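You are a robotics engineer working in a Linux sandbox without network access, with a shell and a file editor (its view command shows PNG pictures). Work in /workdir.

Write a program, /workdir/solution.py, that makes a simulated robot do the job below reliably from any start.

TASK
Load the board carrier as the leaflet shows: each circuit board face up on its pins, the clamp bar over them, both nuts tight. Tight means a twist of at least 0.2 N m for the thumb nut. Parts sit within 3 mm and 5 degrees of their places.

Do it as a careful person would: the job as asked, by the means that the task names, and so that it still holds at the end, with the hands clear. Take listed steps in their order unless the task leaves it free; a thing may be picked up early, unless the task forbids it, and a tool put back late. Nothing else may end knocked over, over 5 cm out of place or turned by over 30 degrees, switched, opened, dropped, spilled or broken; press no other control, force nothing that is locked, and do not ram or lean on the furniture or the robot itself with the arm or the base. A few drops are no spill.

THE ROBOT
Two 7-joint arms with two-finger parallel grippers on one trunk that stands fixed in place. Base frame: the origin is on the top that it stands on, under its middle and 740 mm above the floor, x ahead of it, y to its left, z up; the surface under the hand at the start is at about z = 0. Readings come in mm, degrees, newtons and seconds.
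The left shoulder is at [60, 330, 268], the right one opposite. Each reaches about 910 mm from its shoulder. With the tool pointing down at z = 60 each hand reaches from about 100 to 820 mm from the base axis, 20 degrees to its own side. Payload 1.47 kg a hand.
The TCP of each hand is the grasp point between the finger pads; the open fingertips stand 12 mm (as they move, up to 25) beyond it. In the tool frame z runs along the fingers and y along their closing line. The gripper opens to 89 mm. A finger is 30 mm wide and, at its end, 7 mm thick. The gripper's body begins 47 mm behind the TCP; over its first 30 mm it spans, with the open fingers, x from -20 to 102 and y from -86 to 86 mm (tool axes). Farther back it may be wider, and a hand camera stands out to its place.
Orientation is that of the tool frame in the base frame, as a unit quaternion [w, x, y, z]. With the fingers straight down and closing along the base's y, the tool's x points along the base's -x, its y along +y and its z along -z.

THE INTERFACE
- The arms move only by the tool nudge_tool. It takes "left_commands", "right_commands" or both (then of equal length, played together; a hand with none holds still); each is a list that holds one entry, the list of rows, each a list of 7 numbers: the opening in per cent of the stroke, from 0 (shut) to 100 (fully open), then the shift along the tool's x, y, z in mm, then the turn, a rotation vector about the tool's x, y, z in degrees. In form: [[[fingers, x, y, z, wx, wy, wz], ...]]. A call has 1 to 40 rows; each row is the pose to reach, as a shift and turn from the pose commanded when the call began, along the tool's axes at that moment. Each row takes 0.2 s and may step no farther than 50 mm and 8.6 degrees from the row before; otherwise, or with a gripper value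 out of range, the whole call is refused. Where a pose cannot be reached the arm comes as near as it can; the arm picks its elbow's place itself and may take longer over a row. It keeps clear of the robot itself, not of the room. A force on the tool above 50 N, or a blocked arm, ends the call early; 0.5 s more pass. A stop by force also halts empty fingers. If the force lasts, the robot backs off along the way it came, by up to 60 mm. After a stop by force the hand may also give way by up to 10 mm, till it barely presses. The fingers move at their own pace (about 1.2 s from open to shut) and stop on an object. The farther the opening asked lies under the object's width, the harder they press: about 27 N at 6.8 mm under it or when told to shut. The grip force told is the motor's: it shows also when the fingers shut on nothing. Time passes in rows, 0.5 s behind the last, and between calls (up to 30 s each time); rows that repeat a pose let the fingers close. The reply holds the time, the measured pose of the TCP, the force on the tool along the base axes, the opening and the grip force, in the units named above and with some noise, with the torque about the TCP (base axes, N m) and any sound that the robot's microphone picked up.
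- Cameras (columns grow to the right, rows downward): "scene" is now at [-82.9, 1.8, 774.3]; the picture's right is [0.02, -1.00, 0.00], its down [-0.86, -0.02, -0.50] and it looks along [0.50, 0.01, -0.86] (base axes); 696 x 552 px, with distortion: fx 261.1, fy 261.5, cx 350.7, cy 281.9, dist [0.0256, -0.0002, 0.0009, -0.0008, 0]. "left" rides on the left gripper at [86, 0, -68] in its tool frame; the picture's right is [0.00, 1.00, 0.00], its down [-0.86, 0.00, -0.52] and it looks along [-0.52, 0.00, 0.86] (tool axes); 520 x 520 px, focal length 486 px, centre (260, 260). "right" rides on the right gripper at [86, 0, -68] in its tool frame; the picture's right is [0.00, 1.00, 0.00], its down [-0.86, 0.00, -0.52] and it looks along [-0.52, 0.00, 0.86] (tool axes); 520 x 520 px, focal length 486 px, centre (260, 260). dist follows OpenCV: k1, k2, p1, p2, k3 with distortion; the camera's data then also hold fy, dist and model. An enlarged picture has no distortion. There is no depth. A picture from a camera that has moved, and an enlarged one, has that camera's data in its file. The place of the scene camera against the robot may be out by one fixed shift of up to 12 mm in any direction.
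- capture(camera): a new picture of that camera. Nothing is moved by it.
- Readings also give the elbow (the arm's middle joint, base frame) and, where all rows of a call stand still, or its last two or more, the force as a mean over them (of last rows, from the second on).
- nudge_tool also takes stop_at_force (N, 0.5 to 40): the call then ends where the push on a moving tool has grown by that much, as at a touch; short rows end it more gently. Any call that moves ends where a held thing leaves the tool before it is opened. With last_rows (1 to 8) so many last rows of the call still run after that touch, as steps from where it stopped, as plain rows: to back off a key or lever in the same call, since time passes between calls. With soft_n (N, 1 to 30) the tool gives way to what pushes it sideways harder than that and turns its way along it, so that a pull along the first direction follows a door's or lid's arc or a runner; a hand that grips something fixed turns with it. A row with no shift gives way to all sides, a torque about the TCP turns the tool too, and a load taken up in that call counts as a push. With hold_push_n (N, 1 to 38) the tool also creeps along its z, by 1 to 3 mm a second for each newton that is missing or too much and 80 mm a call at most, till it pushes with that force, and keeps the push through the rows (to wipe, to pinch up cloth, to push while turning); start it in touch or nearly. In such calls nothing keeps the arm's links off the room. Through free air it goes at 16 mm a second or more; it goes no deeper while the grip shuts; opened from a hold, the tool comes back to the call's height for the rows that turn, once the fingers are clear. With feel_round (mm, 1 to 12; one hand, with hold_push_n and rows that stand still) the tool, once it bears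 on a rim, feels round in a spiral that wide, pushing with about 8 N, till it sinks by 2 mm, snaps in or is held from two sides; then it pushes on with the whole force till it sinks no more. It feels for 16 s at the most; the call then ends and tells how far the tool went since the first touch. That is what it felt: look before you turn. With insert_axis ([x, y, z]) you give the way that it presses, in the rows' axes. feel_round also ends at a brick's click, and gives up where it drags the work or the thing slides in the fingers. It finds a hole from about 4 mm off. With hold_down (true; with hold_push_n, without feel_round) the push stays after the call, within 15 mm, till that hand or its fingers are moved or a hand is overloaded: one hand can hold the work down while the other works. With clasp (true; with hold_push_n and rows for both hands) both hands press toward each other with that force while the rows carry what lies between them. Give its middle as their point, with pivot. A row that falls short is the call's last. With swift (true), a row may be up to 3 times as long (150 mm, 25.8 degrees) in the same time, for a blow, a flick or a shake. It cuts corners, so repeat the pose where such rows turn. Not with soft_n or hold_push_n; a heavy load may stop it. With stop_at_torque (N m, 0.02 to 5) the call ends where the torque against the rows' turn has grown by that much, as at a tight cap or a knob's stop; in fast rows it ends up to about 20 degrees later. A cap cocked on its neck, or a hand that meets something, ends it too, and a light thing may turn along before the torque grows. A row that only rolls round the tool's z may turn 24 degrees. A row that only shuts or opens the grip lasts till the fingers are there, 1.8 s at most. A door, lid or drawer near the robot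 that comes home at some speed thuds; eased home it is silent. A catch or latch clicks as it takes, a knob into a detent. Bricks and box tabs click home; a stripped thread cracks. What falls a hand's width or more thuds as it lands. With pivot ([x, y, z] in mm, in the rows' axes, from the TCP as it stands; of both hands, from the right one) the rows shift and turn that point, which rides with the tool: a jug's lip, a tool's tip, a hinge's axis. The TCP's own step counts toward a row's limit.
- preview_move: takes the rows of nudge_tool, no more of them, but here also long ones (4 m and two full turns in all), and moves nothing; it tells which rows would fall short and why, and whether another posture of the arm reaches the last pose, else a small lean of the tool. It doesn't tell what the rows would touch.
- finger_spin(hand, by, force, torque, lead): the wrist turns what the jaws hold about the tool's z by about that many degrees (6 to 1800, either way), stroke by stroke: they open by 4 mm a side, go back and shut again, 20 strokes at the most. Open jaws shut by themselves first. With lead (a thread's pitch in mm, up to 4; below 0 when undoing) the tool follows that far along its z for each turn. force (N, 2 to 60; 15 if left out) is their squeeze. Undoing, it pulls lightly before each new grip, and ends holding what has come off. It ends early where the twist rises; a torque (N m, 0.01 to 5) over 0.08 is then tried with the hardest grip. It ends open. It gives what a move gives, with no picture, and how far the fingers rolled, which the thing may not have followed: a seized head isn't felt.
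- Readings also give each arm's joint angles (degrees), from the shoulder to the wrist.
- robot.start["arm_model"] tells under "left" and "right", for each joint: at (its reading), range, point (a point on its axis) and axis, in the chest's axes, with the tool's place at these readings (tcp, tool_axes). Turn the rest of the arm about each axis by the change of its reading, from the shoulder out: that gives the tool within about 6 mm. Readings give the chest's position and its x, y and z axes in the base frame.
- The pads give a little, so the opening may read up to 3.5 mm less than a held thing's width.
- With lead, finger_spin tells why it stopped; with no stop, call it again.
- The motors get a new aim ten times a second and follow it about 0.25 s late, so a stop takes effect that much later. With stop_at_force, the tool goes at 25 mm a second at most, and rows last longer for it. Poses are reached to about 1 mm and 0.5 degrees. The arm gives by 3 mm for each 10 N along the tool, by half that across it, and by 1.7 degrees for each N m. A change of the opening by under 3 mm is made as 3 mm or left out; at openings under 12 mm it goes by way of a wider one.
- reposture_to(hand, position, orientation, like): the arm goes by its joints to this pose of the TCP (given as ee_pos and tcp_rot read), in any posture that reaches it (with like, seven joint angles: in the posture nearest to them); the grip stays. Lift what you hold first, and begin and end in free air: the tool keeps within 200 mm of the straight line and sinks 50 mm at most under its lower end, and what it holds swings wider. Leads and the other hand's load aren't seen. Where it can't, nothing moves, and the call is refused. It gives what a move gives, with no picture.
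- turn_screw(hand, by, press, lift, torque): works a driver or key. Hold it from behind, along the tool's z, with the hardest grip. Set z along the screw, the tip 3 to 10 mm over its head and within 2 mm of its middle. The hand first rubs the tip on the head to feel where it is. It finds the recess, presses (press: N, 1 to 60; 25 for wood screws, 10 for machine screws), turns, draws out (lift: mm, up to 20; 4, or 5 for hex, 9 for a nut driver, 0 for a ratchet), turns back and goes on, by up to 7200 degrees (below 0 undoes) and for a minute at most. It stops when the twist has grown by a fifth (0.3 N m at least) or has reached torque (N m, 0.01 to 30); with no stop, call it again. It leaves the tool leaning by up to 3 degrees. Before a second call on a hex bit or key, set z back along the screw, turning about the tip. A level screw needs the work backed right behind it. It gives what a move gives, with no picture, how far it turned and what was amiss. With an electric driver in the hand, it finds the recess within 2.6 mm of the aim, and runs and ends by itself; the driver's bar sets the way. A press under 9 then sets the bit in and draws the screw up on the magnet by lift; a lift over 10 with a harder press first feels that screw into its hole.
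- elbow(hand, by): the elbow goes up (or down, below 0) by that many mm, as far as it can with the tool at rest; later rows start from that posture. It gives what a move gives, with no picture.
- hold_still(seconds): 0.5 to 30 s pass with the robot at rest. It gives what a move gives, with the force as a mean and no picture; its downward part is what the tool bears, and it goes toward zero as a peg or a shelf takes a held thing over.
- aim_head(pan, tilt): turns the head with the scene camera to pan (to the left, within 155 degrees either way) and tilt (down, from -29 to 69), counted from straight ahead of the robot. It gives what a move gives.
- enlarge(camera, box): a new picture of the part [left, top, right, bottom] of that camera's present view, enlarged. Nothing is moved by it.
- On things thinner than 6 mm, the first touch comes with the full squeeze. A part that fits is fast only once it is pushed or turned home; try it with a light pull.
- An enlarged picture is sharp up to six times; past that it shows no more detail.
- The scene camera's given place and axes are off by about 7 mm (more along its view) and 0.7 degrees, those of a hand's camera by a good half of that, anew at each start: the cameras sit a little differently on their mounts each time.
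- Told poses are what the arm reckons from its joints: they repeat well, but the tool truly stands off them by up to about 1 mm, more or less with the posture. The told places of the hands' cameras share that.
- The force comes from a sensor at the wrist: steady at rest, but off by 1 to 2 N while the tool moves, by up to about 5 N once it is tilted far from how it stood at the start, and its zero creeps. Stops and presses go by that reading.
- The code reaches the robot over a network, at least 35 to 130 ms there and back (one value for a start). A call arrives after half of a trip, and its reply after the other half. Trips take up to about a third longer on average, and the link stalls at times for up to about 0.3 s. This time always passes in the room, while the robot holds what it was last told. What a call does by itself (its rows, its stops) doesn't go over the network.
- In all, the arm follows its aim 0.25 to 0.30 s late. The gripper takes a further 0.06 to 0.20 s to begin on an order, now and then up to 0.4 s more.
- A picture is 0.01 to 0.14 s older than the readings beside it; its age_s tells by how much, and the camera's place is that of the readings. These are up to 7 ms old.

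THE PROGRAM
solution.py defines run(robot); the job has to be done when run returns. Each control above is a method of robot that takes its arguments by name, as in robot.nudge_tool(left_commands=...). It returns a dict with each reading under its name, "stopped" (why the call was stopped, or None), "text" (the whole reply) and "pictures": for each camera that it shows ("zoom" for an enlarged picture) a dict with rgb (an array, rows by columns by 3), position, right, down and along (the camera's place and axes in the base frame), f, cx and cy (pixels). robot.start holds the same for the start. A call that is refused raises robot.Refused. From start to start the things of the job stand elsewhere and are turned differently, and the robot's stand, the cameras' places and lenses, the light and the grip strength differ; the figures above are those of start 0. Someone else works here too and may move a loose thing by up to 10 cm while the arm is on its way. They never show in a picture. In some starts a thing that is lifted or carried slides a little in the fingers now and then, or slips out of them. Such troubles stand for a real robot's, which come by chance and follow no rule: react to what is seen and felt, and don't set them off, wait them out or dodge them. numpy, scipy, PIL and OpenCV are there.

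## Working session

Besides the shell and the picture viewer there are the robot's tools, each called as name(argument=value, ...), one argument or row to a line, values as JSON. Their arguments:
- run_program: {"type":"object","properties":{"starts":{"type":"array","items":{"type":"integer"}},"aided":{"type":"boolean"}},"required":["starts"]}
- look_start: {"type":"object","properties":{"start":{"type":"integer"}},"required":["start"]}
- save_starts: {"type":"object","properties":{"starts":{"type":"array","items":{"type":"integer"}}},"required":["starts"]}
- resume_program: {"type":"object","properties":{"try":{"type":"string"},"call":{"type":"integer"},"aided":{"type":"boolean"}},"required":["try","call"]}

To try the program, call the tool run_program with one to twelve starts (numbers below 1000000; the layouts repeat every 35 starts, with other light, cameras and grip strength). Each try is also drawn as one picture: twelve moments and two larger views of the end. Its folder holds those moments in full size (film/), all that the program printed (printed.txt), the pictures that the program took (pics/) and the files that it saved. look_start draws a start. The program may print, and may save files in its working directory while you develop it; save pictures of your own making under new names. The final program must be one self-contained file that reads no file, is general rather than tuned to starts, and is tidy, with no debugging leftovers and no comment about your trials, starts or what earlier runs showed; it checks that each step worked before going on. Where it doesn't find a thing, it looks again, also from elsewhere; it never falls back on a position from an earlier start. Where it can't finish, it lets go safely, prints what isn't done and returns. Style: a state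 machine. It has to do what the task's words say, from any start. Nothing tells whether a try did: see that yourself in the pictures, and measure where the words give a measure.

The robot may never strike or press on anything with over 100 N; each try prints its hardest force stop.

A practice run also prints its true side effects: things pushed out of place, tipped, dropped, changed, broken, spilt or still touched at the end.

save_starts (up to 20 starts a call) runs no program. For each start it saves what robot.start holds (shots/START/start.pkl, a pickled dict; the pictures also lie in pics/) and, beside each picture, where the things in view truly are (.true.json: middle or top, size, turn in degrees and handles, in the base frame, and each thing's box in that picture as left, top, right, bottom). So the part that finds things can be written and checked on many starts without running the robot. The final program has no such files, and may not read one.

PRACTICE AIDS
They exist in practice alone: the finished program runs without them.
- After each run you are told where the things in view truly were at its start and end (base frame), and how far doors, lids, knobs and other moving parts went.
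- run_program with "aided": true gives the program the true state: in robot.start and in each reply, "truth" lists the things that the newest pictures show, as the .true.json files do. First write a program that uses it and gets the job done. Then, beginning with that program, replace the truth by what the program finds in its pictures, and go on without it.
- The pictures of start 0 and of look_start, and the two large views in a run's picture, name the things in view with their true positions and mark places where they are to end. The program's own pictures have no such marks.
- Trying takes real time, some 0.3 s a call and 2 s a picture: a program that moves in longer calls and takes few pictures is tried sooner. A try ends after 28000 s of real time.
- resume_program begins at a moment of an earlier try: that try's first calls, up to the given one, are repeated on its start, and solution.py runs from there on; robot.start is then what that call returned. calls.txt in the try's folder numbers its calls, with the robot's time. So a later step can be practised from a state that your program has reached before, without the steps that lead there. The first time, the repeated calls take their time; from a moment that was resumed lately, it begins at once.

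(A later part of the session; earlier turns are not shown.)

```bash
cd /workdir; ls runs | tail -20; grep -n "^STATE" runs/022_start44/log.txt | sed -n 55,110p
```

```text
009_start9
010_start0
011_start0
012_start0
013_start0
014_start0
015_start9
016_start37
017_start37
018_start37
019_start37
019_start6
020_start37
021_start37
022_start35
022_start40
022_start41
022_start44
022_start46
022_start61
289:STATE SURVEY clamp bar t=287 call 185
293:STATE LOCATE clamp bar t=291 call 191
303:STATE CHOOSE clamp bar t=291 call 191
304:STATE APPROACH clamp bar t=291 call 191
310:STATE GRASP clamp bar t=297 call 195
317:STATE CARRY clamp bar t=307 call 201
320:STATE INSERT clamp bar t=310 call 203
329:STATE VERIFY clamp bar t=318 call 208
333:STATE CHOOSE clamp bar t=318 call 209
334:STATE APPROACH first nut t=318 call 209
340:STATE GRASP first nut t=330 call 213
347:STATE CARRY first nut t=338 call 219
350:STATE INSERT first nut t=342 call 221
358:STATE WIND first nut t=346 call 225
377:STATE VERIFY first nut t=387 call 243
381:STATE CHOOSE first nut t=387 call 244
382:STATE APPROACH second nut t=387 call 244
388:STATE GRASP second nut t=409 call 248
396:STATE RECOVER second nut t=417 call 253
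399:STATE SURVEY second nut t=420 call 255
402:STATE LOCATE second nut t=424 call 260
404:STATE CHOOSE second nut t=424 call 260
405:STATE APPROACH second nut t=424 call 260
411:STATE GRASP second nut t=443 call 264
418:STATE STAGE second nut t=452 call 270
426:STATE APPROACH second nut t=462 call 276
433:STATE GRASP second nut t=486 call 281
440:STATE STAGE second nut t=494 call 287
448:STATE APPROACH second nut t=504 call 293
454:STATE GRASP second nut t=526 call 297
461:STATE STAGE second nut t=535 call 303
469:STATE APPROACH second nut t=544 call 309
475:STATE GRASP second nut t=566 call 313
482:STATE STAGE second nut t=575 call 319
490:STATE APPROACH second nut t=584 call 325
496:STATE GRASP second nut t=603 call 329
503:STATE STAGE second nut t=612 call 335
511:STATE APPROACH second nut t=621 call 341
517:STATE GRASP second nut t=641 call 345
524:STATE STAGE second nut t=650 call 351
532:STATE APPROACH second nut t=659 call 357
538:STATE GRASP second nut t=679 call 361
545:STATE STAGE second nut t=687 call 367
553:STATE APPROACH second nut t=697 call 373
559:STATE GRASP second nut t=715 call 377
566:STATE STAGE second nut t=724 call 383
574:STATE APPROACH second nut t=733 call 389
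580:STATE GRASP second nut t=753 call 393
587:STATE STAGE second nut t=761 call 399
595:STATE APPROACH second nut t=771 call 405
601:STATE GRASP second nut t=794 call 409
608:STATE STAGE second nut t=803 call 415
616:STATE APPROACH second nut t=813 call 421
622:STATE GRASP second nut t=833 call 425
629:STATE STAGE second nut t=842 call 431
637:STATE APPROACH second nut t=851 call 437
```

```bash
cd /workdir; sed -n 381,482p runs/022_start44/log.txt | cut -c1-220
```

```text
STATE CHOOSE first nut t=387 call 244
STATE APPROACH second nut t=387 call 244
   pick [(5.1, 'left', 240, 15), (5.2, 'left', 30, 15), (5.3, 'left', 210, 15), (5.5, 'left', 0, 15)]
   grip 44 -> 44.0 0.1 F [ 0.1 -0.4 -0.5] 
   go left [241. 104.  89.] q [ 22. -19.  39. 158.  -2.  45. 120.] dq 2.3 err [-0.1  -0.12 -0.37  0.13  0.19 -0.06] 
   move [241.4 103.7  88.9] err [-0.3  -0.11  0.23  0.11  0.19  0.1 ] F [ 0.2 -0.4 -0.3] T [0.08 0.03 0.04] o 44.0  
   fit nut v057_left [252.32 122.22  17.86] yaw -0.02 tilt 0.02 score 0.82 seen 1.00
STATE GRASP second nut t=409 call 248
   move [246.  111.3  54.2] err [-0.4   0.02 -0.28  0.1   0.19  0.11] F [ 0.4 -0.3 -0.3] T [0.06 0.05 0.03] o 44.0  
   move [249.1 116.7  31. ] err [-0.31  0.04  0.4   0.1   0.19  0.11] F [ 0.2 -0.1 -0.2] T [0.03 0.04 0.02] o 44.0  
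   fit between v058_left [252.04 121.94  18.05] yaw -0.01 tilt 0.01 score 0.80 seen 1.00
   grip 17 -> 26.4 23.7 F [ 0.1 -0.2 -0.2] 
   TEXT nudge_tool ['stopped in row 4 (left hand): the held thing left the tool; the commanded pose is now the measured one']
   move [249.1 116.7  43. ] err [-0.11 -1.46  1.7   0.1   0.19  0.11] F [-0.1 -0.5  0.7] T [0.05 0.01 0.02] o 16.0 stopped in row 4 (left hand): the held thing left the tool; the comman 
grasp: the second nut doesn't come free
STATE RECOVER second nut t=417 call 253
   grip 35 -> 34.8 0.1 F [ 0.1 -0.1 -0.2] 
   move [249.1 116.7 110. ] err [ 0.09 -1.46  1.6   0.1   0.19  0.11] F [ 0.1 -0.4 -0.2] T [0.08 0.03 0.03] o 34.8  
STATE SURVEY second nut t=420 call 255
   go left [493. 254. 478.] q [ 70.   0. -60.  75.   0. 105.   0.] dq 10.7 err [-0.25 -0.01  0.02  0.22 -0.13  0.09] 
   fit carrier v061_scene [245.15 -58.65   9.47] yaw 170.35 tilt 0.12 score 0.97 seen 1.00
STATE LOCATE second nut t=424 call 260
   found [('nut', 412, -87, 0, 1.0), ('nut', 259, 123, 0, 1.0)]
STATE CHOOSE second nut t=424 call 260
STATE APPROACH second nut t=424 call 260
   pick [(5.2, 'left', 30, 15), (5.3, 'left', 210, 15), (5.5, 'left', 0, 15), (5.6, 'left', 270, 15)]
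   grip 44 -> 44.0 0.0 F [ 0.  -0.5 -0.4] 
   go left [278. 134.  89.] q [  55.  -16.  -22.  158.   11.   44. -124.] dq 0.6 err [ 0.18  0.13  0.42 -0.13 -0.29 -0.06] 
   move [277.6 134.2  89. ] err [-0.01  0.17  0.14 -0.12 -0.29 -0.17] F [-0.1 -0.3 -0.2] T [ 0.04 -0.01  0.  ] o 44.0  
   fit nut v063_left [259.04 123.81  17.74] yaw 0.02 tilt 0.01 score 0.73 seen 1.00
STATE GRASP second nut t=443 call 264
   move [270.  130.1  54.2] err [-0.15  0.59  0.02 -0.12 -0.29 -0.16] F [ 0.1 -0.4 -0.2] T [ 0.05  0.03 -0.01] o 44.0  
   move [264.6 127.   31. ] err [-0.57  0.3   0.3  -0.12 -0.29 -0.16] F [ 0.1 -0.4 -0.4] T [ 0.05  0.02 -0.01] o 44.0  
   fit between v064_left [259.12 123.38  18.31] yaw 0.01 tilt 0.01 score 0.75 seen 1.00
   grip 17 -> 26.4 23.5 F [ 0.  -0.3  0.1] 
   move [264.6 127.   43. ] err [-0.17  0.6   0.1  -0.01 -0.26 -0.15] F [ 0.  -0.4 -0.4] T [ 0.04 -0.01 -0.01] o 26.4  
   move [275.3 133.2  89.4] err [-0.33  0.18 -0.17 -0.01 -0.26 -0.15] F [-0.1 -0.5 -0.5] T [ 0.06  0.   -0.01] o 26.4  
STATE STAGE second nut t=452 call 270
   go left [295. -67. 116.] q [  23.   17.   33.  118.    2.   59. -134.] dq 0.9 err [ 0.04 -0.27  0.24  0.24 -0.08 -0.13] 
   move [294.7 -67.1 116.3] err [ 0.05 -0.45 -0.12  0.11 -0.07 -0.03] F [ 0.1 -0.2 -0.3] T [0.03 0.01 0.01] o 26.4  
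   move [251.2 -59.7  77.9] err [-0.17 -0.2   0.1   0.11 -0.07 -0.01] F [ 0.2  0.  -0.4] T [0.   0.02 0.01] o 26.4  
   move [251.2 -59.7  63.4] err [-0.27 -0.4   2.6   0.11 -0.06 -0.  ] F [ 0.  -0.1  0.3] T [0.03 0.   0.  ] o 26.4 stopped in row 11 (left hand): the force on the tool changed by as muc 
   height 0.09557093190466759
   grip 35 -> 35.6 0.0 F [ 0.  -0.1 -0.3] 
   move [266.2 -62.4 124. ] err [-0.07 -0.33 -0.33  0.11 -0.07 -0.01] F [ 0.1 -0.2 -0.2] T [0.04 0.01 0.  ] o 35.6  
STATE APPROACH second nut t=462 call 276
   pick [(5.2, 'right', 0, 15), (5.2, 'right', 330, 15), (5.2, 'right', 150, -15), (5.2, 'right', 180, -15)]
   grip 44 -> 43.2 0.1 F [ 0.2  0.5 -0.6] 
   go left [493. 254. 478.] q [ 70.   0. -60.  75.   0. 105.   0.] dq 23.1 err [ 0.11 -0.27  0.22  0.13  0.22 -0.03] 
   go right [262. -73. 124.] q [ 83. -22. -40. 154.   1.  45. -96.] dq 2.3 err [ 0.26 -0.3   0.53 -0.22 -0.03  0.04] 
   move [262.1 -72.7 123.5] err [-0.09  0.12 -0.34 -0.24 -0.02  0.18] F [0.1 0.1 0. ] T [-0.05  0.02 -0.01] o 43.2  
   fit nut v065_right [244.45 -58.22  51.82] yaw 0.02 tilt 0.01 score 0.68 seen 1.00
STATE GRASP second nut t=486 call 281
   move [254.  -66.2  88.8] err [ 0.27 -0.72 -0.38 -0.02 -0.09  0.1 ] F [-0.3 -0.1  0.1] T [-0.02 -0.06 -0.01] o 43.2  
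   move [249.2 -62.2  65.6] err [ 0.05  0.21 -0.1  -0.02 -0.09  0.1 ] F [-0.4  0.  -0.3] T [-0.01 -0.05 -0.02] o 43.2  
   fit between v066_right [244.27 -58.49  52.37] yaw -39.65 tilt 0.01 score 0.77 seen 1.00
   grip 17 -> 26.8 24.5 F [-0.3  0.1  0. ] 
   move [249.2 -62.2  77.6] err [-0.05 -0.09 -0.2  -0.02 -0.09  0.1 ] F [-0.3 -0.3 -0.5] T [ 0.02 -0.04 -0.02] o 26.8  
   move [258.8 -70.1 124. ] err [-0.01 -0.06  0.13 -0.02 -0.09  0.1 ] F [-0.2  0.  -0.4] T [-0.03 -0.03 -0.01] o 26.8  
STATE STAGE second nut t=494 call 287
   go right [284. -91. 116.] q [  80.  -20.  -42.  153.    3.   44. -102.] dq 0.6 err [-0.43 -0.08 -0.07 -0.    0.    0.  ] 
   move [284.2 -91.2 115.7] err [ 0.08 -0.14 -0.34 -0.    0.    0.  ] F [-0.3 -0.4 -0.5] T [ 0.03 -0.05 -0.03] o 26.8  
   move [250.  -62.7  77.5] err [-0.34 -0.28 -0.3  -0.    0.    0.  ] F [ 0.1 -0.2 -0.1] T [ 0.    0.   -0.01] o 26.4  
   move [250.  -62.7  63. ] err [ 0.26  0.32  2.7  -0.16 -0.07  0.09] F [ 0.  -0.3  0. ] T [ 0.02 -0.01 -0.02] o 26.4 stopped in row 11 (right hand): the force on the tool changed by as mu 
   height 0.191865445865254
   grip 35 -> 34.8 0.2 F [-0.1 -0.4 -0.2] 
   move [261.9 -72.6 123.7] err [ 0.48 -0.62 -0.08 -0.16 -0.07  0.09] F [-0.1 -0.2 -0.6] T [ 0.01  0.   -0.02] o 34.8  
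STATE APPROACH second nut t=504 call 293
   pick [(4.9, 'right', 150, -15), (4.9, 'right', 270, -15), (4.9, 'right', 180, -15), (4.9, 'right', 330, 15)]
   grip 44 -> 43.6 0.1 F [-0.1 -0.3 -0.6] 
   go right [253. -79. 124.] q [ 76. -30. -34. 163.  -4.  36. 118.] dq 4.2 err [-0.11  0.61  0.07  0.04  0.14  0.13] 
   move [252.8 -79.3 123.5] err [-0.21 -0.2  -0.14  0.04  0.14  0.13] F [ 0.1 -0.2 -0.4] T [ 0.03  0.01 -0.01] o 43.6  
   fit nut v067_right [245.8  -56.66  51.76] yaw -39.65 tilt 0.01 score 0.87 seen 1.00
STATE GRASP second nut t=526 call 297
   move [250.5 -69.4  88.8] err [ 0.38 -0.11 -0.28  0.04  0.14  0.13] F [-0.3  0.1  0.1] T [-0.04 -0.05 -0.01] o 43.6  
   move [248.4 -63.6  65.6] err [-0.06 -0.33  0.2   0.04  0.14  0.13] F [ 0.1 -0.3 -0.4] T [ 0.03  0.02 -0.01] o 43.6  
   fit between v068_right [245.89 -57.27  52.83] yaw -39.67 tilt 0.01 score 0.87 seen 1.00
   grip 17 -> 25.2 27.2 F [ 0.1 -0.3 -0.2] 
   move [248.4 -63.6  77.6] err [-0.36  0.37  0.5   0.04  0.14  0.13] F [ 0.   0.2 -0.6] T [-0.04  0.   -0.01] o 25.2  
   move [252.7 -75.2 124. ] err [-0.28  0.62 -0.37  0.04  0.14  0.13] F [ 0.2 -0.2 -0.8] T [0.01 0.03 0.01] o 25.2  
STATE STAGE second nut t=535 call 303
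   go right [243. -52. 131.] q [ 78. -27. -29. 160.   0.  36. 120.] dq 3.8 err [ 0.14  0.01  0.35 -0.   -0.    0.  ] 
   move [242.8 -52.3 131.5] err [ 0.31 -0.15 -0.27 -0.   -0.    0.  ] F [ 0.3 -0.2 -0.2] T [0.   0.03 0.  ] o 25.2  
   move [247.5 -65.   77.8] err [-0.08 -0.41  0.1   0.   -0.   -0.  ] F [-0.3 -0.2 -0.5] T [ 0.02 -0.04 -0.02] o 25.2  
   move [247.5 -65.   63.3] err [ 0.12  0.09  2.6   0.   -0.   -0.  ] F [0.2 0.1 0.2] T [-0.06  0.02  0.  ] o 25.2 stopped in row 10 (right hand): the force on the tool changed by as mu 
   height 0.09998106890066083
   grip 35 -> 35.2 0.1 F [-0.1  0.4 -0.1] 
   move [252.8 -79.4 123.9] err [-0.49 -0.37 -0.09  0.   -0.   -0.  ] F [-0.3  0.4 -0.6] T [-0.07 -0.03 -0.02] o 35.2  
STATE APPROACH second nut t=544 call 309
   pick [(4.9, 'right', 330, 15), (4.9, 'right', 270, -15), (4.9, 'right', 210, 15), (5.0, 'right', 300, -15)]
   grip 44 -> 44.4 0.1 F [-0.4  0.3 -0.7] 
   go right [253. -79. 124.] q [ 71. -28. -28. 163.   1.  36. -66.] dq 0.4 err [-0.02  0.11  0.35 -0.29 -0.1   0.09] 
   move [252.8 -79.3 123.5] err [ 0.08  0.1  -0.34 -0.13 -0.07  0.12] F [-0.2 -0.2 -0.4] T [ 0.01 -0.03 -0.02] o 44.4  
   fit nut v069_right [246.07 -59.35  51.38] yaw -39.63 tilt 0.01 score 0.75 seen 1.00
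STATE GRASP second nut t=566 call 313
   move [250.3 -70.9  88.8] err [-0.25 -0.28  0.12 -0.13 -0.07  0.11] F [-0.3 -0.2 -0.2] T [ 0.01 -0.04 -0.02] o 44.4  
   move [248.2 -65.1  65.6] err [-0.49 -0.1   0.4  -0.13 -0.07  0.11] F [-0.3  0.  -0.2] T [-0.02 -0.03 -0.01] o 44.4  
   fit between v070_right [245.68 -59.23  52.16] yaw -39.65 tilt 0.02 score 0.87 seen 1.00
   grip 17 -> 25.2 27.1 F [-0.1 -0.4  0. ] 
   move [248.2 -65.1  77.6] err [ 0.11  0.1   0.3  -0.13 -0.07  0.11] F [ 0.1 -0.5 -0.5] T [ 0.05  0.01 -0.02] o 25.2  
   move [252.5 -76.7 124. ] err [ 0.29  0.15 -0.27 -0.29 -0.1   0.09] F [ 0.2  0.  -0.6] T [-0.02  0.02 -0.01] o 25.2  
STATE STAGE second nut t=575 call 319
```

```bash
cd /workdir; grep -n "left the tool\|^[a-z_]*: \|Not done\|loaded" runs/022_start44/log.txt | cut -c1-200; tail -60 runs/022_start44/log.txt | cut -c1-200
```

```text
268:carry: the right arm finds no way
393:   TEXT nudge_tool ['stopped in row 4 (left hand): the held thing left the tool; the commanded pose is now the measured one']
394:   move [249.1 116.7  43. ] err [-0.11 -1.46  1.7   0.1   0.19  0.11] F [-0.1 -0.5  0.7] T [0.05 0.01 0.02] o 16.0 stopped in row 4 (left hand): the held thing left the tool; the comman 
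395:grasp: the second nut doesn't come free
1489:approach: the second nut isn't where it was
1616:approach: the second nut isn't where it was
1720:approach: the second nut isn't where it was
1740:approach: the second nut isn't where it was
1832:   TEXT nudge_tool ['stopped in row 1 (right hand): the held thing left the tool; the commanded pose is now the measured one']
1833:   move [256.2 -54.6  78.5] err [ 1.25  0.38 50.3  -0.05  0.01 -0.22] F [-0.3  0.1 -1.6] T [-0.04  0.05 -0.01] o 17.2 stopped in row 1 (right hand): the held thing left the tool; the comma 
1834:stage: the right hand fell short: stopped in row 1 (right hand): the held thing left the tool; the commanded pose is now the measured one
2157:   TEXT nudge_tool ['stopped in row 5 (left hand): the held thing left the tool; the commanded pose is now the measured one']
2158:   move [279.2 -64.7 125.6] err [ 0.05 -0.17  0.66  0.04  0.1   0.05] F [-0.3  1.1  0.1] T [-0.15 -0.06  0.11] o 17.2 stopped in row 5 (left hand): the held thing left the tool; the comman 
2159:grasp: the left hand fell short: stopped in row 5 (left hand): the held thing left the tool; the commanded pose is now the measured one
2256:hunt: the second nut isn't seen anywhere
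2259:Not done: the second nut isn't in place; the first nut isn't tight
   fit nut v260_right [ 459.4  -343.73   22.82] yaw 0.00 tilt 0.00 score 0.34 seen 1.00
   grip 89.0 -> 88.8 0.1 F [-0.2 -0.1 -1.8] 
   go right [563. -32. 210.] q [ 29.  23.   1.  90.  -1.  67. -64.] dq 3.2 err [-0.49  0.22 -0.7  -0.07 -0.25  0.06] 
   move [563.  -32.3 210. ] err [ 0.16 -0.37  0.6   0.   -0.17  0.06] F [-0.1 -0.1 -1.5] T [ 0.01 -0.03  0.  ] o 88.8  
   fit nut v261_right [ 696.67 -239.94   14.29] yaw 0.00 tilt 0.00 score 0.40 seen 1.00
   grip 89.0 -> 88.8 0.0 F [-0.3  1.   0.3] 
   go right [ 493. -254.  478.] q [ 70.   0. -60.  75.   0. 105.   0.] dq 11.8 err [-0.55  1.37 -1.13  0.11  0.02  0.13] 
   go left [519.  11. 210.] q [  59.   20.  -28.   97.   10.   66. -102.] dq 3.7 err [ 0.23 -0.41  0.18 -0.1  -0.05  0.29] 
   move [518.5  10.6 210. ] err [ 0.26 -0.13  0.22 -0.05  0.1   0.19] F [-0.4  1.   0.5] T [-0.17 -0.05  0.05] o 88.8  
   fit nut v262_left [690.35   9.77   7.57] yaw -0.00 tilt 0.00 score 0.45 seen 1.00
   grip 89.0 -> 88.8 0.0 F [-0.4  1.1  0.6] 
   go left [382. 148. 270.] q [ 28. -20.  -4. 130.  10.  71. -44.] dq 0.2 err [-0.2   0.2  -0.6   0.17  0.08  0.04] 
   go left [250. 263. 210.] q [  8. -60.   9. 163.   8.  77.  16.] dq 0.3 err [-0.06 -0.35 -0.21  0.11  0.   -0.17] 
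   move [249.7 263.  210. ] err [-0.09  0.15  0.21  0.11  0.   -0.06] F [-0.5  1.   0.4] T [-0.18 -0.07  0.05] o 88.8  
   fit nut v263_left [144.14 312.85  21.52] yaw -0.00 tilt 0.00 score 0.25 seen 1.00
   grip 89.0 -> 88.8 0.1 F [-0.4  1.   0.5] 
   go left [421. 317. 210.] q [  2. -20.   0. 140.  -0.  60.  52.] dq 0.7 err [ 0.32 -0.17 -0.3   0.2  -0.16 -0.07] 
   move [421.4 317.2 210. ] err [-0.02  0.46  0.1   0.1   0.05 -0.07] F [-0.3  0.9  0.6] T [-0.15 -0.06  0.05] o 88.8  
   fit nut v264_left [268.13 300.54  18.46] yaw 0.00 tilt 0.00 score 0.22 seen 1.00
   grip 89.0 -> 88.8 0.0 F [ 0.1 -0.2 -1.8] 
   go left [493. 254. 478.] q [ 70.   0. -60.  75.   0. 105.   0.] dq 6.7 err [-0.08  0.37 -0.48  0.11 -0.01 -0.26] 
   go right [ 509. -245.  210.] q [  57.   -2.  -46.  122.   -2.   60. -128.] dq 2.3 err [-0.02 -0.5  -0.11  0.04  0.11 -0.23] 
   move [ 508.7 -244.6  210. ] err [-0.3  -0.3   0.21  0.04  0.11 -0.12] F [ 0.4  0.  -1.5] T [ 0.01  0.04 -0.01] o 88.8  
   fit nut v265_right [ 583.63 -186.18   64.88] yaw 0.00 tilt 0.00 score 0.40 seen 1.00
   grip 89.0 -> 88.8 0.0 F [ 0.  -0.1 -1.7] 
   go right [ 119. -541.  210.] q [-74. -54.  -1. 161.  -1.  73.  56.] dq 1.1 err [-0.07  0.38 -0.1   0.15 -0.31  0.1 ] 
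   move [ 118.5 -541.3  210. ] err [-0.05  0.19  0.3   0.15 -0.31 -0.05] F [ 0.2  0.  -1.6] T [ 0.02  0.02 -0.01] o 88.8  
   fit nut v266_right [  54.67 -416.21   23.69] yaw -0.00 tilt 0.00 score 0.20 seen 1.00
   grip 89.0 -> 88.8 0.0 F [ 0.2  0.1 -1.4] 
   go right [ 363. -400.  210.] q [ -13.  -31.   -0.  148.   -0.   62. -108.] dq 1.9 err [ 0.29  0.51  0.    0.25 -0.07  0.06] 
   move [ 363.  -400.3  210. ] err [ 0.28  0.13 -0.1   0.25 -0.07  0.38] F [ 0.1 -0.3 -1.6] T [ 0.05  0.   -0.01] o 88.8  
   fit nut v267_right [ 450.16 -343.32   49.7 ] yaw -0.00 tilt 0.00 score 0.20 seen 1.00
   grip 89.0 -> 88.8 0.0 F [-0.2  1.3  0.7] 
   go right [ 493. -254.  478.] q [ 70.   0. -60.  75.   0. 105.   0.] dq 9.5 err [-0.63 -0.47 -0.23 -0.12  0.11 -0.1 ] 
   go left [519. 195. 210.] q [  62.    4.  -47.  117.    3.   61. -116.] dq 3.7 err [ 0.3   0.35 -0.12 -0.2  -0.1  -0.07] 
   move [518.6 194.6 210. ] err [-0.36  0.09  0.42 -0.2  -0.1  -0.17] F [-0.1  1.2  0.8] T [-0.21 -0.02  0.04] o 88.8  
   fit nut v268_left [603.37 133.22  49.47] yaw 0.00 tilt 0.00 score 0.28 seen 1.00
   grip 89.0 -> 88.8 0.0 F [-0.1  1.3  0.8] 
   go left [374. 316. 270.] q [  7. -29. -10. 137.   6.  76. -90.] dq 0.5 err [-0.27  0.11  0.38 -0.05 -0.06 -0.01] 
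   go left [231. 389. 210.] q [ -8. -66.  -8. 165.  -8.  81. -50.] dq 0.6 err [-0.61  0.19 -0.29  0.18  0.18 -0.13] 
   move [231.3 388.5 210. ] err [-0.19  0.05  0.49  0.04  0.11  0.12] F [-0.5  1.1  0.7] T [-0.18 -0.07  0.04] o 88.8  
   fit nut v269_left [107.07 358.18  52.75] yaw -0.00 tilt 0.00 score 0.33 seen 1.00
   grip 89.0 -> 88.8 0.0 F [-0.4  1.1  0.8] 
   go left [377. 360. 210.] q [ -4. -29.  -1. 147.  -1.  62. -90.] dq 0.3 err [-0.22 -0.14 -0.2  -0.25  0.07  0.04] 
   move [377.  360.3 210. ] err [ 0.42  0.43 -0.2  -0.08  0.08 -0.12] F [-0.5  1.3  0.6] T [-0.22 -0.08  0.04] o 88.8  
   fit nut v270_left [270.57 300.57  21.85] yaw -0.00 tilt 0.00 score 0.33 seen 0.85
   grip 89.0 -> 88.8 0.0 F [ 0.   0.  -1.4] 
   go left [493. 254. 478.] q [ 70.   0. -60.  75.   0. 105.   0.] dq 6.2 err [-0.04 -0.55 -0.28 -0.11  0.01 -0.14] 
   go right [ 563. -400.  210.] q [  36.   12.  -47.  110.   10.   62. -110.] dq 2.4 err [-0.18  0.08 -0.02  0.09 -0.24 -0.19] 
   move [ 563.  -400.3  210. ] err [-0.01 -0.18  0.22  0.09 -0.24 -0.1 ] F [ 0.3 -0.2 -1.3] T [ 0.05  0.01 -0.01] o 88.8  
   fit nut v271_right [ 474.09 -347.94   26.51] yaw 0.00 tilt 0.00 score 0.22 seen 1.00
   grip 89.0 -> 88.8 0.0 F [-0.3  1.4  0.9] 
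   go right [ 493. -254.  478.] q [ 70.   0. -60.  75.   0. 105.   0.] dq 22.1 err [ 0.04 -0.25  0.07  0.09  0.24  0.13] 
   go left [577. 360. 210.] q [ 44.  15. -52. 107.  13.  64. -98.] dq 3.3 err [-0.12  0.19  0.17 -0.08  0.08  0.04] 
   move [577.  360.2 210. ] err [-0.2  -0.1   0.13 -0.01  0.16 -0.12] F [-0.4  1.   0.8] T [-0.17 -0.06  0.04] o 88.8  
   fit nut v272_left [646.27 551.72  18.46] yaw 0.00 tilt 0.00 score 0.33 seen 1.00
hunt: the second nut isn't seen anywhere
STATE FINISH second nut t=4233 call 1684
   go left [493. 254. 478.] q [ 70.   0. -60.  75.   0. 105.   0.] dq 15.4 err [-0.27 -0.1   0.02  0.23 -0.02 -0.03] 
Not done: the second nut isn't in place; the first nut isn't tight
```

```bash
cd /workdir; grep -n "left the tool\|^[a-z_]*: \|Not done\|loaded" runs/022_start46/log.txt | cut -c1-200; cat runs/022_start46/printed.txt | tail -30 | cut -c1-250
```

```text
53:insert: the narrow board on pad 1 isn't seen in the hand
62:insert: the narrow board on pad 1 isn't seen in the hand
98:carry: the left arm finds no way
172:insert: the large board on pad 2 doesn't go down
447:wind: there is no room to turn the first nut
512:   TEXT reposture_to ['stopped (left hand): the held thing left the tool; the commanded pose is now the measured one']
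513:   go left [291.  72. 131.] q [ 62. -19. -21. 155.  12.  40.  96.] dq 31.5 err [-174.3    72.67   57.67    4.45    0.11   20.35] stopped (left hand): the held thing left the tool; the commanded po
514:stage: the left arm was stopped: stopped (left hand): the held thing left the tool; the commanded pose is now the measured one
603:hunt: the second nut isn't seen anywhere
627:approach: the second nut isn't where it was
656:approach: the second nut isn't where it was
685:approach: the second nut isn't where it was
718:approach: the second nut isn't where it was
747:approach: the second nut isn't where it was
780:approach: the second nut isn't where it was
784:Not done: the second nut isn't in place; the first nut isn't tight
insert: the narrow board on pad 1 isn't seen in the hand
insert: the narrow board on pad 1 isn't seen in the hand
carry: the left arm finds no way
insert: the large board on pad 2 doesn't go down
wind: there is no room to turn the first nut
stage: the left arm was stopped: stopped (left hand): the held thing left the tool; the commanded pose is now the measured one
hunt: the second nut isn't seen anywhere
approach: the second nut isn't where it was
approach: the second nut isn't where it was
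approach: the second nut isn't where it was
approach: the second nut isn't where it was
approach: the second nut isn't where it was
approach: the second nut isn't where it was
Not done: the second nut isn't in place; the first nut isn't tight
```

```bash
cd /workdir; sed -n 28,200p runs/022_start46/log.txt | cut -c1-230
```

```text
   mount left [-1.72 -1.34 -0.17 -0.12 -0.16 -0.04]
   scene error [-2.42  4.04 -2.75  0.72  0.09  0.33]
   room 642.0 [572.93 168.11   0.    -0.    -0.   -92.24]
STATE LOCATE  t=49 call 33
   found [('nar', 379, -297, 111, 1.0), ('nar', 406, 400, -86, 1.0), ('lar', 317, 309, 94, 1.0), ('lar', 348, -218, -69, 1.0), ('sma', 469, -262, 111, 1.0), ('sma', 310, 392, -86, 1.0), ('sma', 390, -293, 112, 0.83), ('squ', 438, 
STATE CHOOSE  t=49 call 33
STATE APPROACH narrow board on pad 1 t=49 call 33
   pick [(1.4, 'left', -90, 0), (5.9, 'left', 90, 0)]
   grip 52 -> 52.1 0.1 F [ 0.4 -0.2 -0.3] 
   go left [406. 400.  94.] q [-15.  -9.   3. 151.   1.  37.  -8.] dq 3.2 err [-0.02 -0.64  0.42 -0.18 -0.18  0.17] 
   move [405.8 399.6  93.7] err [ 0.03  0.44 -0.22 -0.07 -0.06  0.17] F [ 0.1 -0.3  0. ] T [ 0.03  0.02 -0.01] o 52.1  
   fit narrow v013_left [404.61 398.61  16.59] yaw -85.82 tilt 0.21 score 0.99 seen 1.00
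STATE GRASP narrow board on pad 1 t=69 call 37
   move [404.6 398.6  57.7] err [-0.42  0.19  0.1  -0.11 -0.12  0.28] F [ 0.6  0.1 -0.1] T [-0.02  0.1  -0.01] o 52.1  
   move [404.6 398.6  33.7] err [ 0.38  0.19 -0.3  -0.11 -0.12  0.28] F [0.1 0.1 0. ] T [-0.01  0.02 -0.01] o 52.1  
   fit between v014_left [404.58 398.76  16.91] yaw -85.80 tilt 0.13 score 0.95 seen 1.00
   grip 25 -> 34.1 27.9 F [ 0.2 -0.1  0.2] 
   move [404.6 398.6  45.7] err [ 0.08  0.09 -0.1  -0.11 -0.    0.28] F [ 0.2  0.  -0.4] T [ 0.    0.04 -0.01] o 34.1  
   move [404.6 398.6  93.7] err [-0.02  0.09 -0.5  -0.11 -0.12  0.28] F [ 0.3  0.  -0.3] T [-0.01  0.05 -0.03] o 34.1  
STATE CARRY narrow board on pad 1 t=78 call 43
   go left [302. 190.  99.] q [ 27. -25.   4. 165.   3.  41.  32.] dq 1.2 err [-0.72  0.24  0.15  0.01 -0.   -0.01] 
   move [302.2 189.6  99.4] err [-0.2  -0.09 -0.05  0.01 -0.   -0.01] F [ 0.1 -0.3 -0.6] T [ 0.03  0.03 -0.01] o 34.1  
STATE INSERT narrow board on pad 1 t=80 call 45
   fit held v015_left [302.15 189.07  83.06] yaw -85.93 tilt 0.65 score 0.63 seen 0.78
   slid [ 0.41  0.51  0.46 -0.19 -0.62 -0.11]
insert: the narrow board on pad 1 isn't seen in the hand
STATE RECOVER narrow board on pad 1 t=80 call 46
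   move [302.2 189.6 110. ] err [-0.5   0.01  0.   -0.11 -0.01 -0.01] F [ 0.  -0.3 -0.5] T [ 0.03  0.   -0.02] o 34.1  
STATE CARRY narrow board on pad 1 t=82 call 47
   go left [302. 190.  99.] q [ 27. -25.   4. 165.   3.  41.  32.] dq 1.3 err [-0.    0.09  0.25  0.01 -0.   -0.01] 
   move [302.2 189.6  99.4] err [ 0.2  -0.19  0.05  0.01 -0.   -0.01] F [-0.1  0.2 -0.2] T [-0.03  0.    0.  ] o 34.1  
STATE INSERT narrow board on pad 1 t=84 call 49
   fit held v016_left [302.33 188.96  83.14] yaw -85.93 tilt 0.87 score 0.62 seen 0.78
   slid [ 0.41  0.29  0.44 -0.2  -0.84 -0.11]
insert: the narrow board on pad 1 isn't seen in the hand
STATE RECOVER narrow board on pad 1 t=84 call 50
   move [302.2 189.6 110. ] err [-0.3  -0.09  0.2  -0.11 -0.01 -0.01] F [ 0.1  0.1 -0.3] T [-0.02  0.01 -0.02] o 34.1  
STATE PUT_BACK narrow board on pad 1 t=85 call 51
   go left [375. 397.  93.] q [-11. -15.  -1. 157.  -0.  38.  -8.] dq 0.7 err [ 0.12 -0.4   0.06 -0.11 -0.   -0.13] 
   move [375.2 396.7  93.5] err [ 0.39 -0.2   0.24 -0.    0.11 -0.01] F [ 0.3 -0.2 -0.5] T [0.03 0.04 0.  ] o 34.1  
   move [405.  398.7  45.4] err [ 0.39 -0.07 -0.3  -0.    0.11  0.  ] F [ 0.  -0.1 -0.1] T [ 0.01  0.01 -0.01] o 34.1  
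   move [405.  398.7  30.9] err [ 0.19  0.03  2.6  -0.    0.   -0.11] F [ 0.4 -0.1  0. ] T [-0.01  0.09 -0.02] o 34.1 stopped in row 11 (left hand): the force on the tool changed by as muc 
   height 0.09974492092737464
   grip 43 -> 42.8 0.0 F [ 0.4  0.  -0.5] 
   move [405.1 398.8  93.5] err [-0.22 -0.19 -0.1  -0.   -0.   -0.  ] F [ 0.3 -0.4 -0.3] T [ 0.05  0.04 -0.01] o 42.8  
STATE SURVEY narrow board on pad 1 t=95 call 57
   go left [493. 254. 478.] q [ 70.   0. -60.  75.   0. 105.   0.] dq 17.9 err [ 0.02  0.3  -0.78  0.11 -0.01 -0.01] 
   fit carrier v019_scene [295.72  79.57  11.01] yaw -85.81 tilt 0.01 score 1.00 seen 1.00
STATE LOCATE narrow board on pad 1 t=97 call 62
   found [('nar', 379, -297, 111, 1.0), ('nar', 406, 399, -86, 1.0), ('lar', 317, 308, 94, 1.0), ('lar', 348, -218, -69, 1.0), ('sma', 469, -262, 111, 1.0), ('sma', 310, 392, -86, 1.0), ('sma', 390, -293, 112, 0.83), ('squ', 438, 
STATE CHOOSE narrow board on pad 1 t=97 call 62
STATE APPROACH narrow board on pad 1 t=97 call 62
   pick [(5.9, 'left', 90, 0), (9.4, 'left', -90, 0)]
   grip 52 -> 51.5 0.1 F [-0.1  0.  -0.2] 
   go left [406. 399.  94.] q [  97.   27. -106.  149.   38.   46.  144.] dq 3.1 err [ 0.26  0.41 -0.2  -0.05  0.29 -0.11] 
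   move [406.2 399.4  93.7] err [ 0.11  0.19  0.3  -0.05  0.29  0.01] F [ 0.2 -0.2 -0.3] T [0.04 0.03 0.  ] o 51.5  
   fit narrow v021_left [406.21 398.26  16.74] yaw -86.02 tilt 0.37 score 0.99 seen 1.00
STATE GRASP narrow board on pad 1 t=117 call 66
   move [406.3 398.3  57.7] err [ 0.34 -0.56  0.1   0.   -0.11 -0.02] F [ 0.4 -0.2 -0.2] T [0.03 0.05 0.  ] o 51.5  
   move [406.3 398.3  33.7] err [ 0.04 -0.46  0.1   0.   -0.11  0.09] F [ 0.   0.3 -0.1] T [-0.03 -0.01  0.  ] o 51.5  
   fit between v022_left [406.26 398.33  17.05] yaw -86.01 tilt 0.19 score 0.93 seen 1.00
   grip 25 -> 34.1 22.4 F [ 0.3 -0.3  0.1] 
   move [406.3 398.3  45.7] err [-0.06 -0.16 -0.2   0.   -0.11  0.09] F [ 0.5 -0.2 -0.4] T [ 0.02  0.07 -0.01] o 34.1  
   move [406.3 398.3  93.7] err [-0.26 -0.16  0.    0.   -0.11  0.09] F [ 0.2 -0.3 -0.2] T [ 0.03  0.03 -0.01] o 34.1  
STATE CARRY narrow board on pad 1 t=126 call 72
   go left [358. 341. 276.] q [ 110.   42. -129.  128.   25.   96.   46.] dq 0.1 err [-0.02 -0.06 -0.09  0.07  0.07  0.08] 
   refused [ 109.6   42.4 -129.1  127.9   25.1   95.6   46. ] [ 57.65 -31.62 -35.51 130.4  -11.85  89.23 -38.  ] 0
   refused [ 109.6   42.4 -129.1  127.9   25.1   95.6   46. ] [ 57.65 -31.62 -35.51 130.4  -11.85  89.23 -38.  ] 15
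   refused [ 109.6   42.4 -129.1  127.9   25.1   95.6   46. ] [ 57.65 -31.62 -35.51 130.4  -11.85  89.23 -38.  ] 35
   refused [ 109.6   42.4 -129.1  127.9   25.1   95.6   46. ] [ 57.65 -31.62 -35.51 130.4  -11.85  89.23 -38.  ] 70
carry: the left arm finds no way
STATE RECOVER narrow board on pad 1 t=129 call 73
STATE CARRY narrow board on pad 1 t=129 call 73
   go left [344. 147. 193.] q [103.  12. -78. 119.  14.  91. -24.] dq 0.6 err [ 0.08  0.41 -0.35 -0.25  0.02 -0.19] 
   go left [361. 194. 100.] q [  67.  -19.  -45.  155.  -21.   41. -136.] dq 1.1 err [-0.19  0.23  0.58 -0.12 -0.   -0.16] 
   move [361.4 193.6  99.9] err [ 0.27  0.25 -0.48 -0.11 -0.12 -0.27] F [ 0.3  0.1 -0.2] T [-0.03  0.04  0.  ] o 34.1  
STATE INSERT narrow board on pad 1 t=136 call 76
   fit held v023_left [361.48 193.56  83.02] yaw -85.69 tilt 1.81 score 1.00 seen 0.78
   slid [ 0.26 -0.26  0.82  0.04 -1.92 -0.14]
   fit carrier v023_left [295.78  79.26  11.18] yaw -85.81 tilt 0.03 score 1.00 seen 0.20
   move [332.  190.9  51.7] err [-0.21  0.19 -0.46 -0.03 -0.11 -0.13] F [ 0.3 -0.2 -0.1] T [ 0.02  0.04 -0.01] o 34.1  
   move [332.  190.9  36.7] err [ 0.19  0.09  2.74 -0.03  0.01 -0.12] F [ 0.1  0.  -0.1] T [-0.02  0.01  0.  ] o 34.1 stopped in row 11 (left hand): the force on the tool changed by as muc 
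   height 0.2379216461146072
   grip 43 -> 42.8 0.1 F [ 0.1 -0.1 -0.2] 
   move [332.1 188.9  99.4] err [ 0.02  0.49  0.23  0.08 -0.1  -0.13] F [ 0.3 -0.1 -0.6] T [0.03 0.04 0.  ] o 42.8  
STATE VERIFY narrow board on pad 1 t=144 call 81
   fit carrier v024_left [295.61  79.37  11.25] yaw -85.77 tilt 0.01 score 0.99 seen 0.19
   fit placed v024_left [331.76 191.32  22.75] yaw -85.59 tilt 0.33 score 0.98 seen 1.00
   placed 0.3232080525442335 0.37916025468612435 -0.09651944801005641
STATE CHOOSE narrow board on pad 1 t=144 call 82
STATE APPROACH large board on pad 2 t=144 call 82
   pick [(1.7, 'right', -90, 0), (2.7, 'left', 90, 0), (2.9, 'left', -90, 0), (5.0, 'right', 90, 0)]
   grip 68 -> 67.9 0.2 F [-0.5  0.2 -0.2] 
   go left [493. 254. 478.] q [ 70.   0. -60.  75.   0. 105.   0.] dq 10.0 err [-0.16  0.43 -0.48  0.1  -0.12  0.1 ] 
   go right [ 348. -218.   92.] q [ 41. -19. -22. 160. -11.  38.   8.] dq 0.3 err [-0.14 -0.06  0.15  0.03  0.14  0.32] 
   move [ 347.9 -218.3   92.5] err [-0.25 -0.39 -0.05 -0.06  0.   -0.15] F [-0.3 -0.5  0. ] T [ 0.08 -0.05  0.01] o 67.9  
   fit large v025_right [ 347.66 -218.46   16.72] yaw -69.41 tilt 0.00 score 1.00 seen 1.00
STATE GRASP large board on pad 2 t=152 call 87
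   move [ 347.6 -218.5   55.8] err [ 0.1  -0.12 -0.3   0.02 -0.11  0.07] F [-0.2 -0.3  0.1] T [ 0.04 -0.04  0.01] o 67.9  
   move [ 347.6 -218.5   31.8] err [-0.    0.28  0.3   0.02 -0.11  0.07] F [-0.2  0.1 -0.1] T [-0.02 -0.03  0.01] o 67.9  
   fit between v026_right [ 347.45 -218.69   16.71] yaw -69.39 tilt 0.15 score 0.98 seen 1.00
   grip 41 -> 49.9 27.3 F [-0.2  0.1  0.1] 
   move [ 347.6 -218.5   43.8] err [-0.4  -0.12 -0.2   0.02 -0.11  0.07] F [-0.4 -0.3 -0.4] T [ 0.05 -0.06  0.01] o 49.9  
   move [ 347.6 -218.5   91.8] err [-0.2  -0.42  0.    0.02 -0.11  0.07] F [-0.4 -0.5 -0.1] T [ 0.07 -0.06  0.01] o 49.9  
STATE CARRY large board on pad 2 t=161 call 93
   go right [307. 119.  98.] q [ 64.  18.  -3. 117.   1.  45.  56.] dq 3.6 err [ 0.64  0.77  0.11 -0.01 -0.12  0.03] 
   move [306.9 119.3  98.4] err [ 0.5  -0.63 -0.11 -0.01 -0.12 -0.08] F [-0.4 -0.4 -0.2] T [ 0.06 -0.07  0.01] o 49.9  
STATE INSERT large board on pad 2 t=165 call 95
   fit held v027_right [307.2  118.22  83.6 ] yaw -86.05 tilt 1.35 score 0.74 seen 0.83
   slid [ 0.46 -0.1   0.8  -0.18 -1.31 -0.37]
   fit carrier v027_right [295.25  79.34  10.79] yaw -86.45 tilt 0.13 score 0.88 seen 0.31
   move [336.9 121.1  49.6] err [-0.29  0.68  0.3   0.04  0.1   0.18] F [-0.2 -0.1  0.2] T [ 0.01 -0.04  0.01] o 49.9  
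   move [336.9 121.1  34.6] err [-0.49  0.38  6.8   0.05 -0.02  0.18] F [-0.1 -0.6  0.3] T [0.03 0.02 0.02] o 49.9 stopped in row 9 (right hand): the force on the tool changed by as muc 
   height 4.304345829056096
   move [337.6 121.2  43.4] err [-0.99  0.24 -0.5  -0.07 -0.02  0.06] F [-2.7 -0.7 -0.9] T [0.05 0.02 0.04] o 49.9  
   move [337.6 121.2  34.6] err [-0.99  0.44  6.9  -0.07 -0.03 -0.05] F [-3.4 -1.1  0.3] T [-0.03 -0.02  0.08] o 49.9 stopped in row 4 (right hand): the force on the tool changed by as muc 
   height 4.4045978471687235
   move [336.2 121.1  43.5] err [ 0.41  0.23 -0.1  -0.07  0.09  0.18] F [-1.5 -0.4 -0.7] T [-0.01 -0.02  0.03] o 49.9  
   move [336.2 121.1  34.6] err [ 0.31  0.53  6.8  -0.07  0.09  0.18] F [-0.4 -0.4  0.1] T [0.04 0.   0.03] o 49.9 stopped in row 4 (right hand): the force on the tool changed by as muc 
   height 4.304321425669222
   move [336.9 120.4  43.4] err [-0.54  0.58  0.    0.04  0.09  0.06] F [-0.1  1.7 -0.5] T [ 0.1  -0.01  0.06] o 49.9  
   move [336.9 120.4  34.6] err [-0.24  0.88  7.   -0.07  0.09  0.06] F [-0.4  1.4  0.5] T [ 0.   -0.03  0.06] o 49.9 stopped in row 5 (right hand): the force on the tool changed by as muc 
   height 4.5043190406854485
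   move [336.9 121.8  43.6] err [-0.25 -0.22 -0.7  -0.07  0.09  0.18] F [-0.4 -1.4 -0.6] T [ 0.   -0.01  0.03] o 49.9  
   move [336.9 121.8  34.6] err [-0.35 -0.32  6.8  -0.07  0.21  0.18] F [-0.6 -1.   0.2] T [ 0.02 -0.06  0.03] o 49.9 stopped in row 5 (right hand): the force on the tool changed by as muc 
   height 4.3040972280494145
   move [336.9 121.1  43.4] err [-0.39  0.58  0.1  -0.07  0.09  0.02] F [-0.2 -0.1 -0.4] T [ 0.   -0.03  0.  ] o 49.9  
   move [336.9 121.1  34.6] err [-0.49  0.08  7.   -0.07  0.09 -0.1 ] F [-0.3 -0.4  0.8] T [ 0.   -0.02  0.01] o 49.9 stopped in row 5 (right hand): the force on the tool changed by as muc 
   height 4.504309644450515
   move [336.9 121.1  43.6] err [-0.39  0.18 -0.1  -0.07 -0.03 -0.12] F [-0.4 -0.3  0. ] T [ 0.03 -0.03  0.01] o 49.9  
   move [336.9 121.1  34.6] err [-0.39  0.48  6.9  -0.07  0.08 -0.12] F [-0.3 -0.2  0.6] T [-0.02 -0.02  0.02] o 49.9 stopped in row 5 (right hand): the force on the tool changed by as muc 
   height 4.404321425669224
   move [337.  119.5  43.5] err [-0.89  1.58  0.2   0.04  0.09 -0.05] F [ 0.1  2.7 -1.2] T [0.12 0.01 0.09] o 49.9  
   move [337.  119.5  34.6] err [-0.49  1.48  7.2   0.16  0.09 -0.28] F [-0.1  2.8 -0.3] T [0.05 0.   0.08] o 49.9 stopped in row 5 (right hand): the force on the tool changed by as muc 
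   height 4.703850924747879
   move [336.8 122.7  43.8] err [-0.29 -1.01 -1.2  -0.07  0.09 -0.17] F [-0.6 -2.7 -1.3] T [-0.01 -0.04  0.04] o 49.9  
   move [336.8 122.7  34.6] err [-0.29 -1.11  7.   -0.07  0.09 -0.17] F [-0.6 -3.1  0.6] T [-0.05  0.01  0.06] o 49.9 stopped in row 4 (right hand): the force on the tool changed by as muc 
   height 4.504314313805523
   move [338.5 121.2  43.6] err [-1.79  0.38 -1.4   0.05 -0.02 -0.28] F [-2.8 -1.2 -1.7] T [-0.04  0.04  0.04] o 49.9  
   move [338.5 121.2  34.6] err [-1.79  0.38  6.7  -0.07  0.09 -0.28] F [-2.3 -2.   0.1] T [-0.03 -0.01  0.06] o 49.9 stopped in row 4 (right hand): the force on the tool changed by as muc 
   height 4.2043119719318796
   move [335.3 121.   43.3] err [ 0.7   0.38  0.2   0.15  0.21 -0.17] F [ 1.3 -0.2 -0.8] T [ 0.04 -0.05  0.03] o 49.9  
   move [335.3 121.   34.6] err [ 0.7   0.58  6.8   0.04  0.09 -0.17] F [ 0.8 -0.5  0.5] T [ 0.01 -0.05  0.03] o 49.9 stopped in row 5 (right hand): the force on the tool changed by as muc 
   height 4.304054683546525
insert: the large board on pad 2 doesn't go down
STATE RECOVER large board on pad 2 t=194 call 118
   move [335.3 121.  110. ] err [ 0.1   0.08  0.2   0.16  0.1  -0.17] F [-0.2  0.1 -0.1] T [-0.01 -0.04  0.01] o 49.9  
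STATE CARRY large board on pad 2 t=196 call 119
   go right [307. 118.  97.] q [ 62.  17.  -1. 119.   2.  43.  56.] dq 1.1 err [-0.35 -0.42 -0.55  0.16  0.09 -0.16] 
   move [307.  117.7  97. ] err [-0.08  0.28  0.46  0.16  0.09 -0.16] F [ 0.  -0.2  0. ] T [ 0.03 -0.01  0.01] o 49.9  
STATE INSERT large board on pad 2 t=198 call 121
   fit held v028_right [306.98 117.78  79.17] yaw -86.62 tilt 0.90 score 0.77 seen 0.85
   slid [ 0.16  0.19 -3.62 -0.24  0.73 -0.34]
   fit carrier v028_right [295.5   79.21  11.  ] yaw -86.48 tilt 0.11 score 0.90 seen 0.30
   move [336.9 121.3  53.4] err [ 0.33  0.36 -0.22 -0.03 -0.05  0.15] F [0.4 0.2 0.1] T [-0.03  0.03  0.01] o 49.9  
   move [336.9 121.3  38.4] err [-0.47  0.36  2.88 -0.03 -0.05  0.15] F [-0.2 -0.7  0.5] T [0.06 0.02 0.02] o 49.9 stopped in row 11 (right hand): the force on the tool changed by as mu 
   height 0.38163979729392494
   grip 59 -> 58.9 0.1 F [-0.1 -0.3  0. ] 
   move [336.6 120.7 101.3] err [-0.2   0.9   0.2  -0.03 -0.05  0.15] F [-0.7 -0.1  0.1] T [ 0.01 -0.11  0.  ] o 58.9  
STATE VERIFY large board on pad 2 t=205 call 126
   fit carrier v029_right [295.12  79.79  10.89] yaw -86.34 tilt 0.25 score 0.96 seen 0.33
   fit placed v029_right [336.61 121.59  22.73] yaw -86.58 tilt 0.06 score 0.98 seen 1.00
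   placed 0.2649847392284496 0.2541082352052235 0.24823821845452443
STATE CHOOSE large board on pad 2 t=205 call 127
STATE APPROACH small board on pad 3 t=205 call 127
   pick [(3.0, 'left', -90, 0), (6.0, 'left', 90, 0)]
   grip 52 -> 51.5 0.1 F [ 0.5  0.  -0.2] 
   go right [ 493. -254.  478.] q [ 70.   0. -60.  75.   0. 105.   0.] dq 9.7 err [-0.13  0.41 -0.95  0.32  0.15  0.02] 
   go left [310. 392.  94.] q [  1. -31. -18. 169. -14.  42.   0.] dq 0.3 err [-0.19 -0.46 -0.27  0.04 -0.03 -0.03] 
   move [309.9 392.5  93.7] err [ 0.18  0.34  0.37  0.04 -0.03 -0.03] F [ 0.3 -0.2 -0.1] T [0.02 0.05 0.  ] o 51.5  
   fit small v030_left [309.22 391.61  16.33] yaw -85.85 tilt 0.28 score 1.00 seen 1.00
STATE GRASP small board on pad 3 t=212 call 132
   move [309.4 391.6  57.7] err [ 0.29  0.07 -0.3   0.   -0.11  0.04] F [ 0.7  0.1 -0.3] T [-0.02  0.11 -0.01] o 51.5  
```

```bash
cd /workdir; cat dev/mont.py; python dev/mont.py 2 runs/022_start46/v015_left_held.jpg runs/022_start46/v023_left_held.jpg runs/022_start46/v027_right_held.jpg runs/022_start46/v028_right_held.jpg
```

```text
import sys,cv2,numpy as np
fs=sys.argv[2:]; n=int(sys.argv[1])
ims=[cv2.imread(f) for f in fs]
s=min(780,1560//n)
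ims=[cv2.putText(cv2.resize(i,(s,int(s*i.shape[0]/i.shape[1])),interpolation=cv2.INTER_AREA),f.split('/')[-1],(5,20),0,0.6,(255,255,255),2) for i,f in zip(ims,fs)]
h=max(i.shape[0] for i in ims); ims=[np.pad(i,((0,h-i.shape[0]),(0,0),(0,0))) for i in ims]
while len(ims)%n: ims.append(ims[0]*0)
cv2.imwrite('/workdir/m0.png',np.vstack([np.hstack(ims[i:i+n]) for i in range(0,len(ims),n)]))
```

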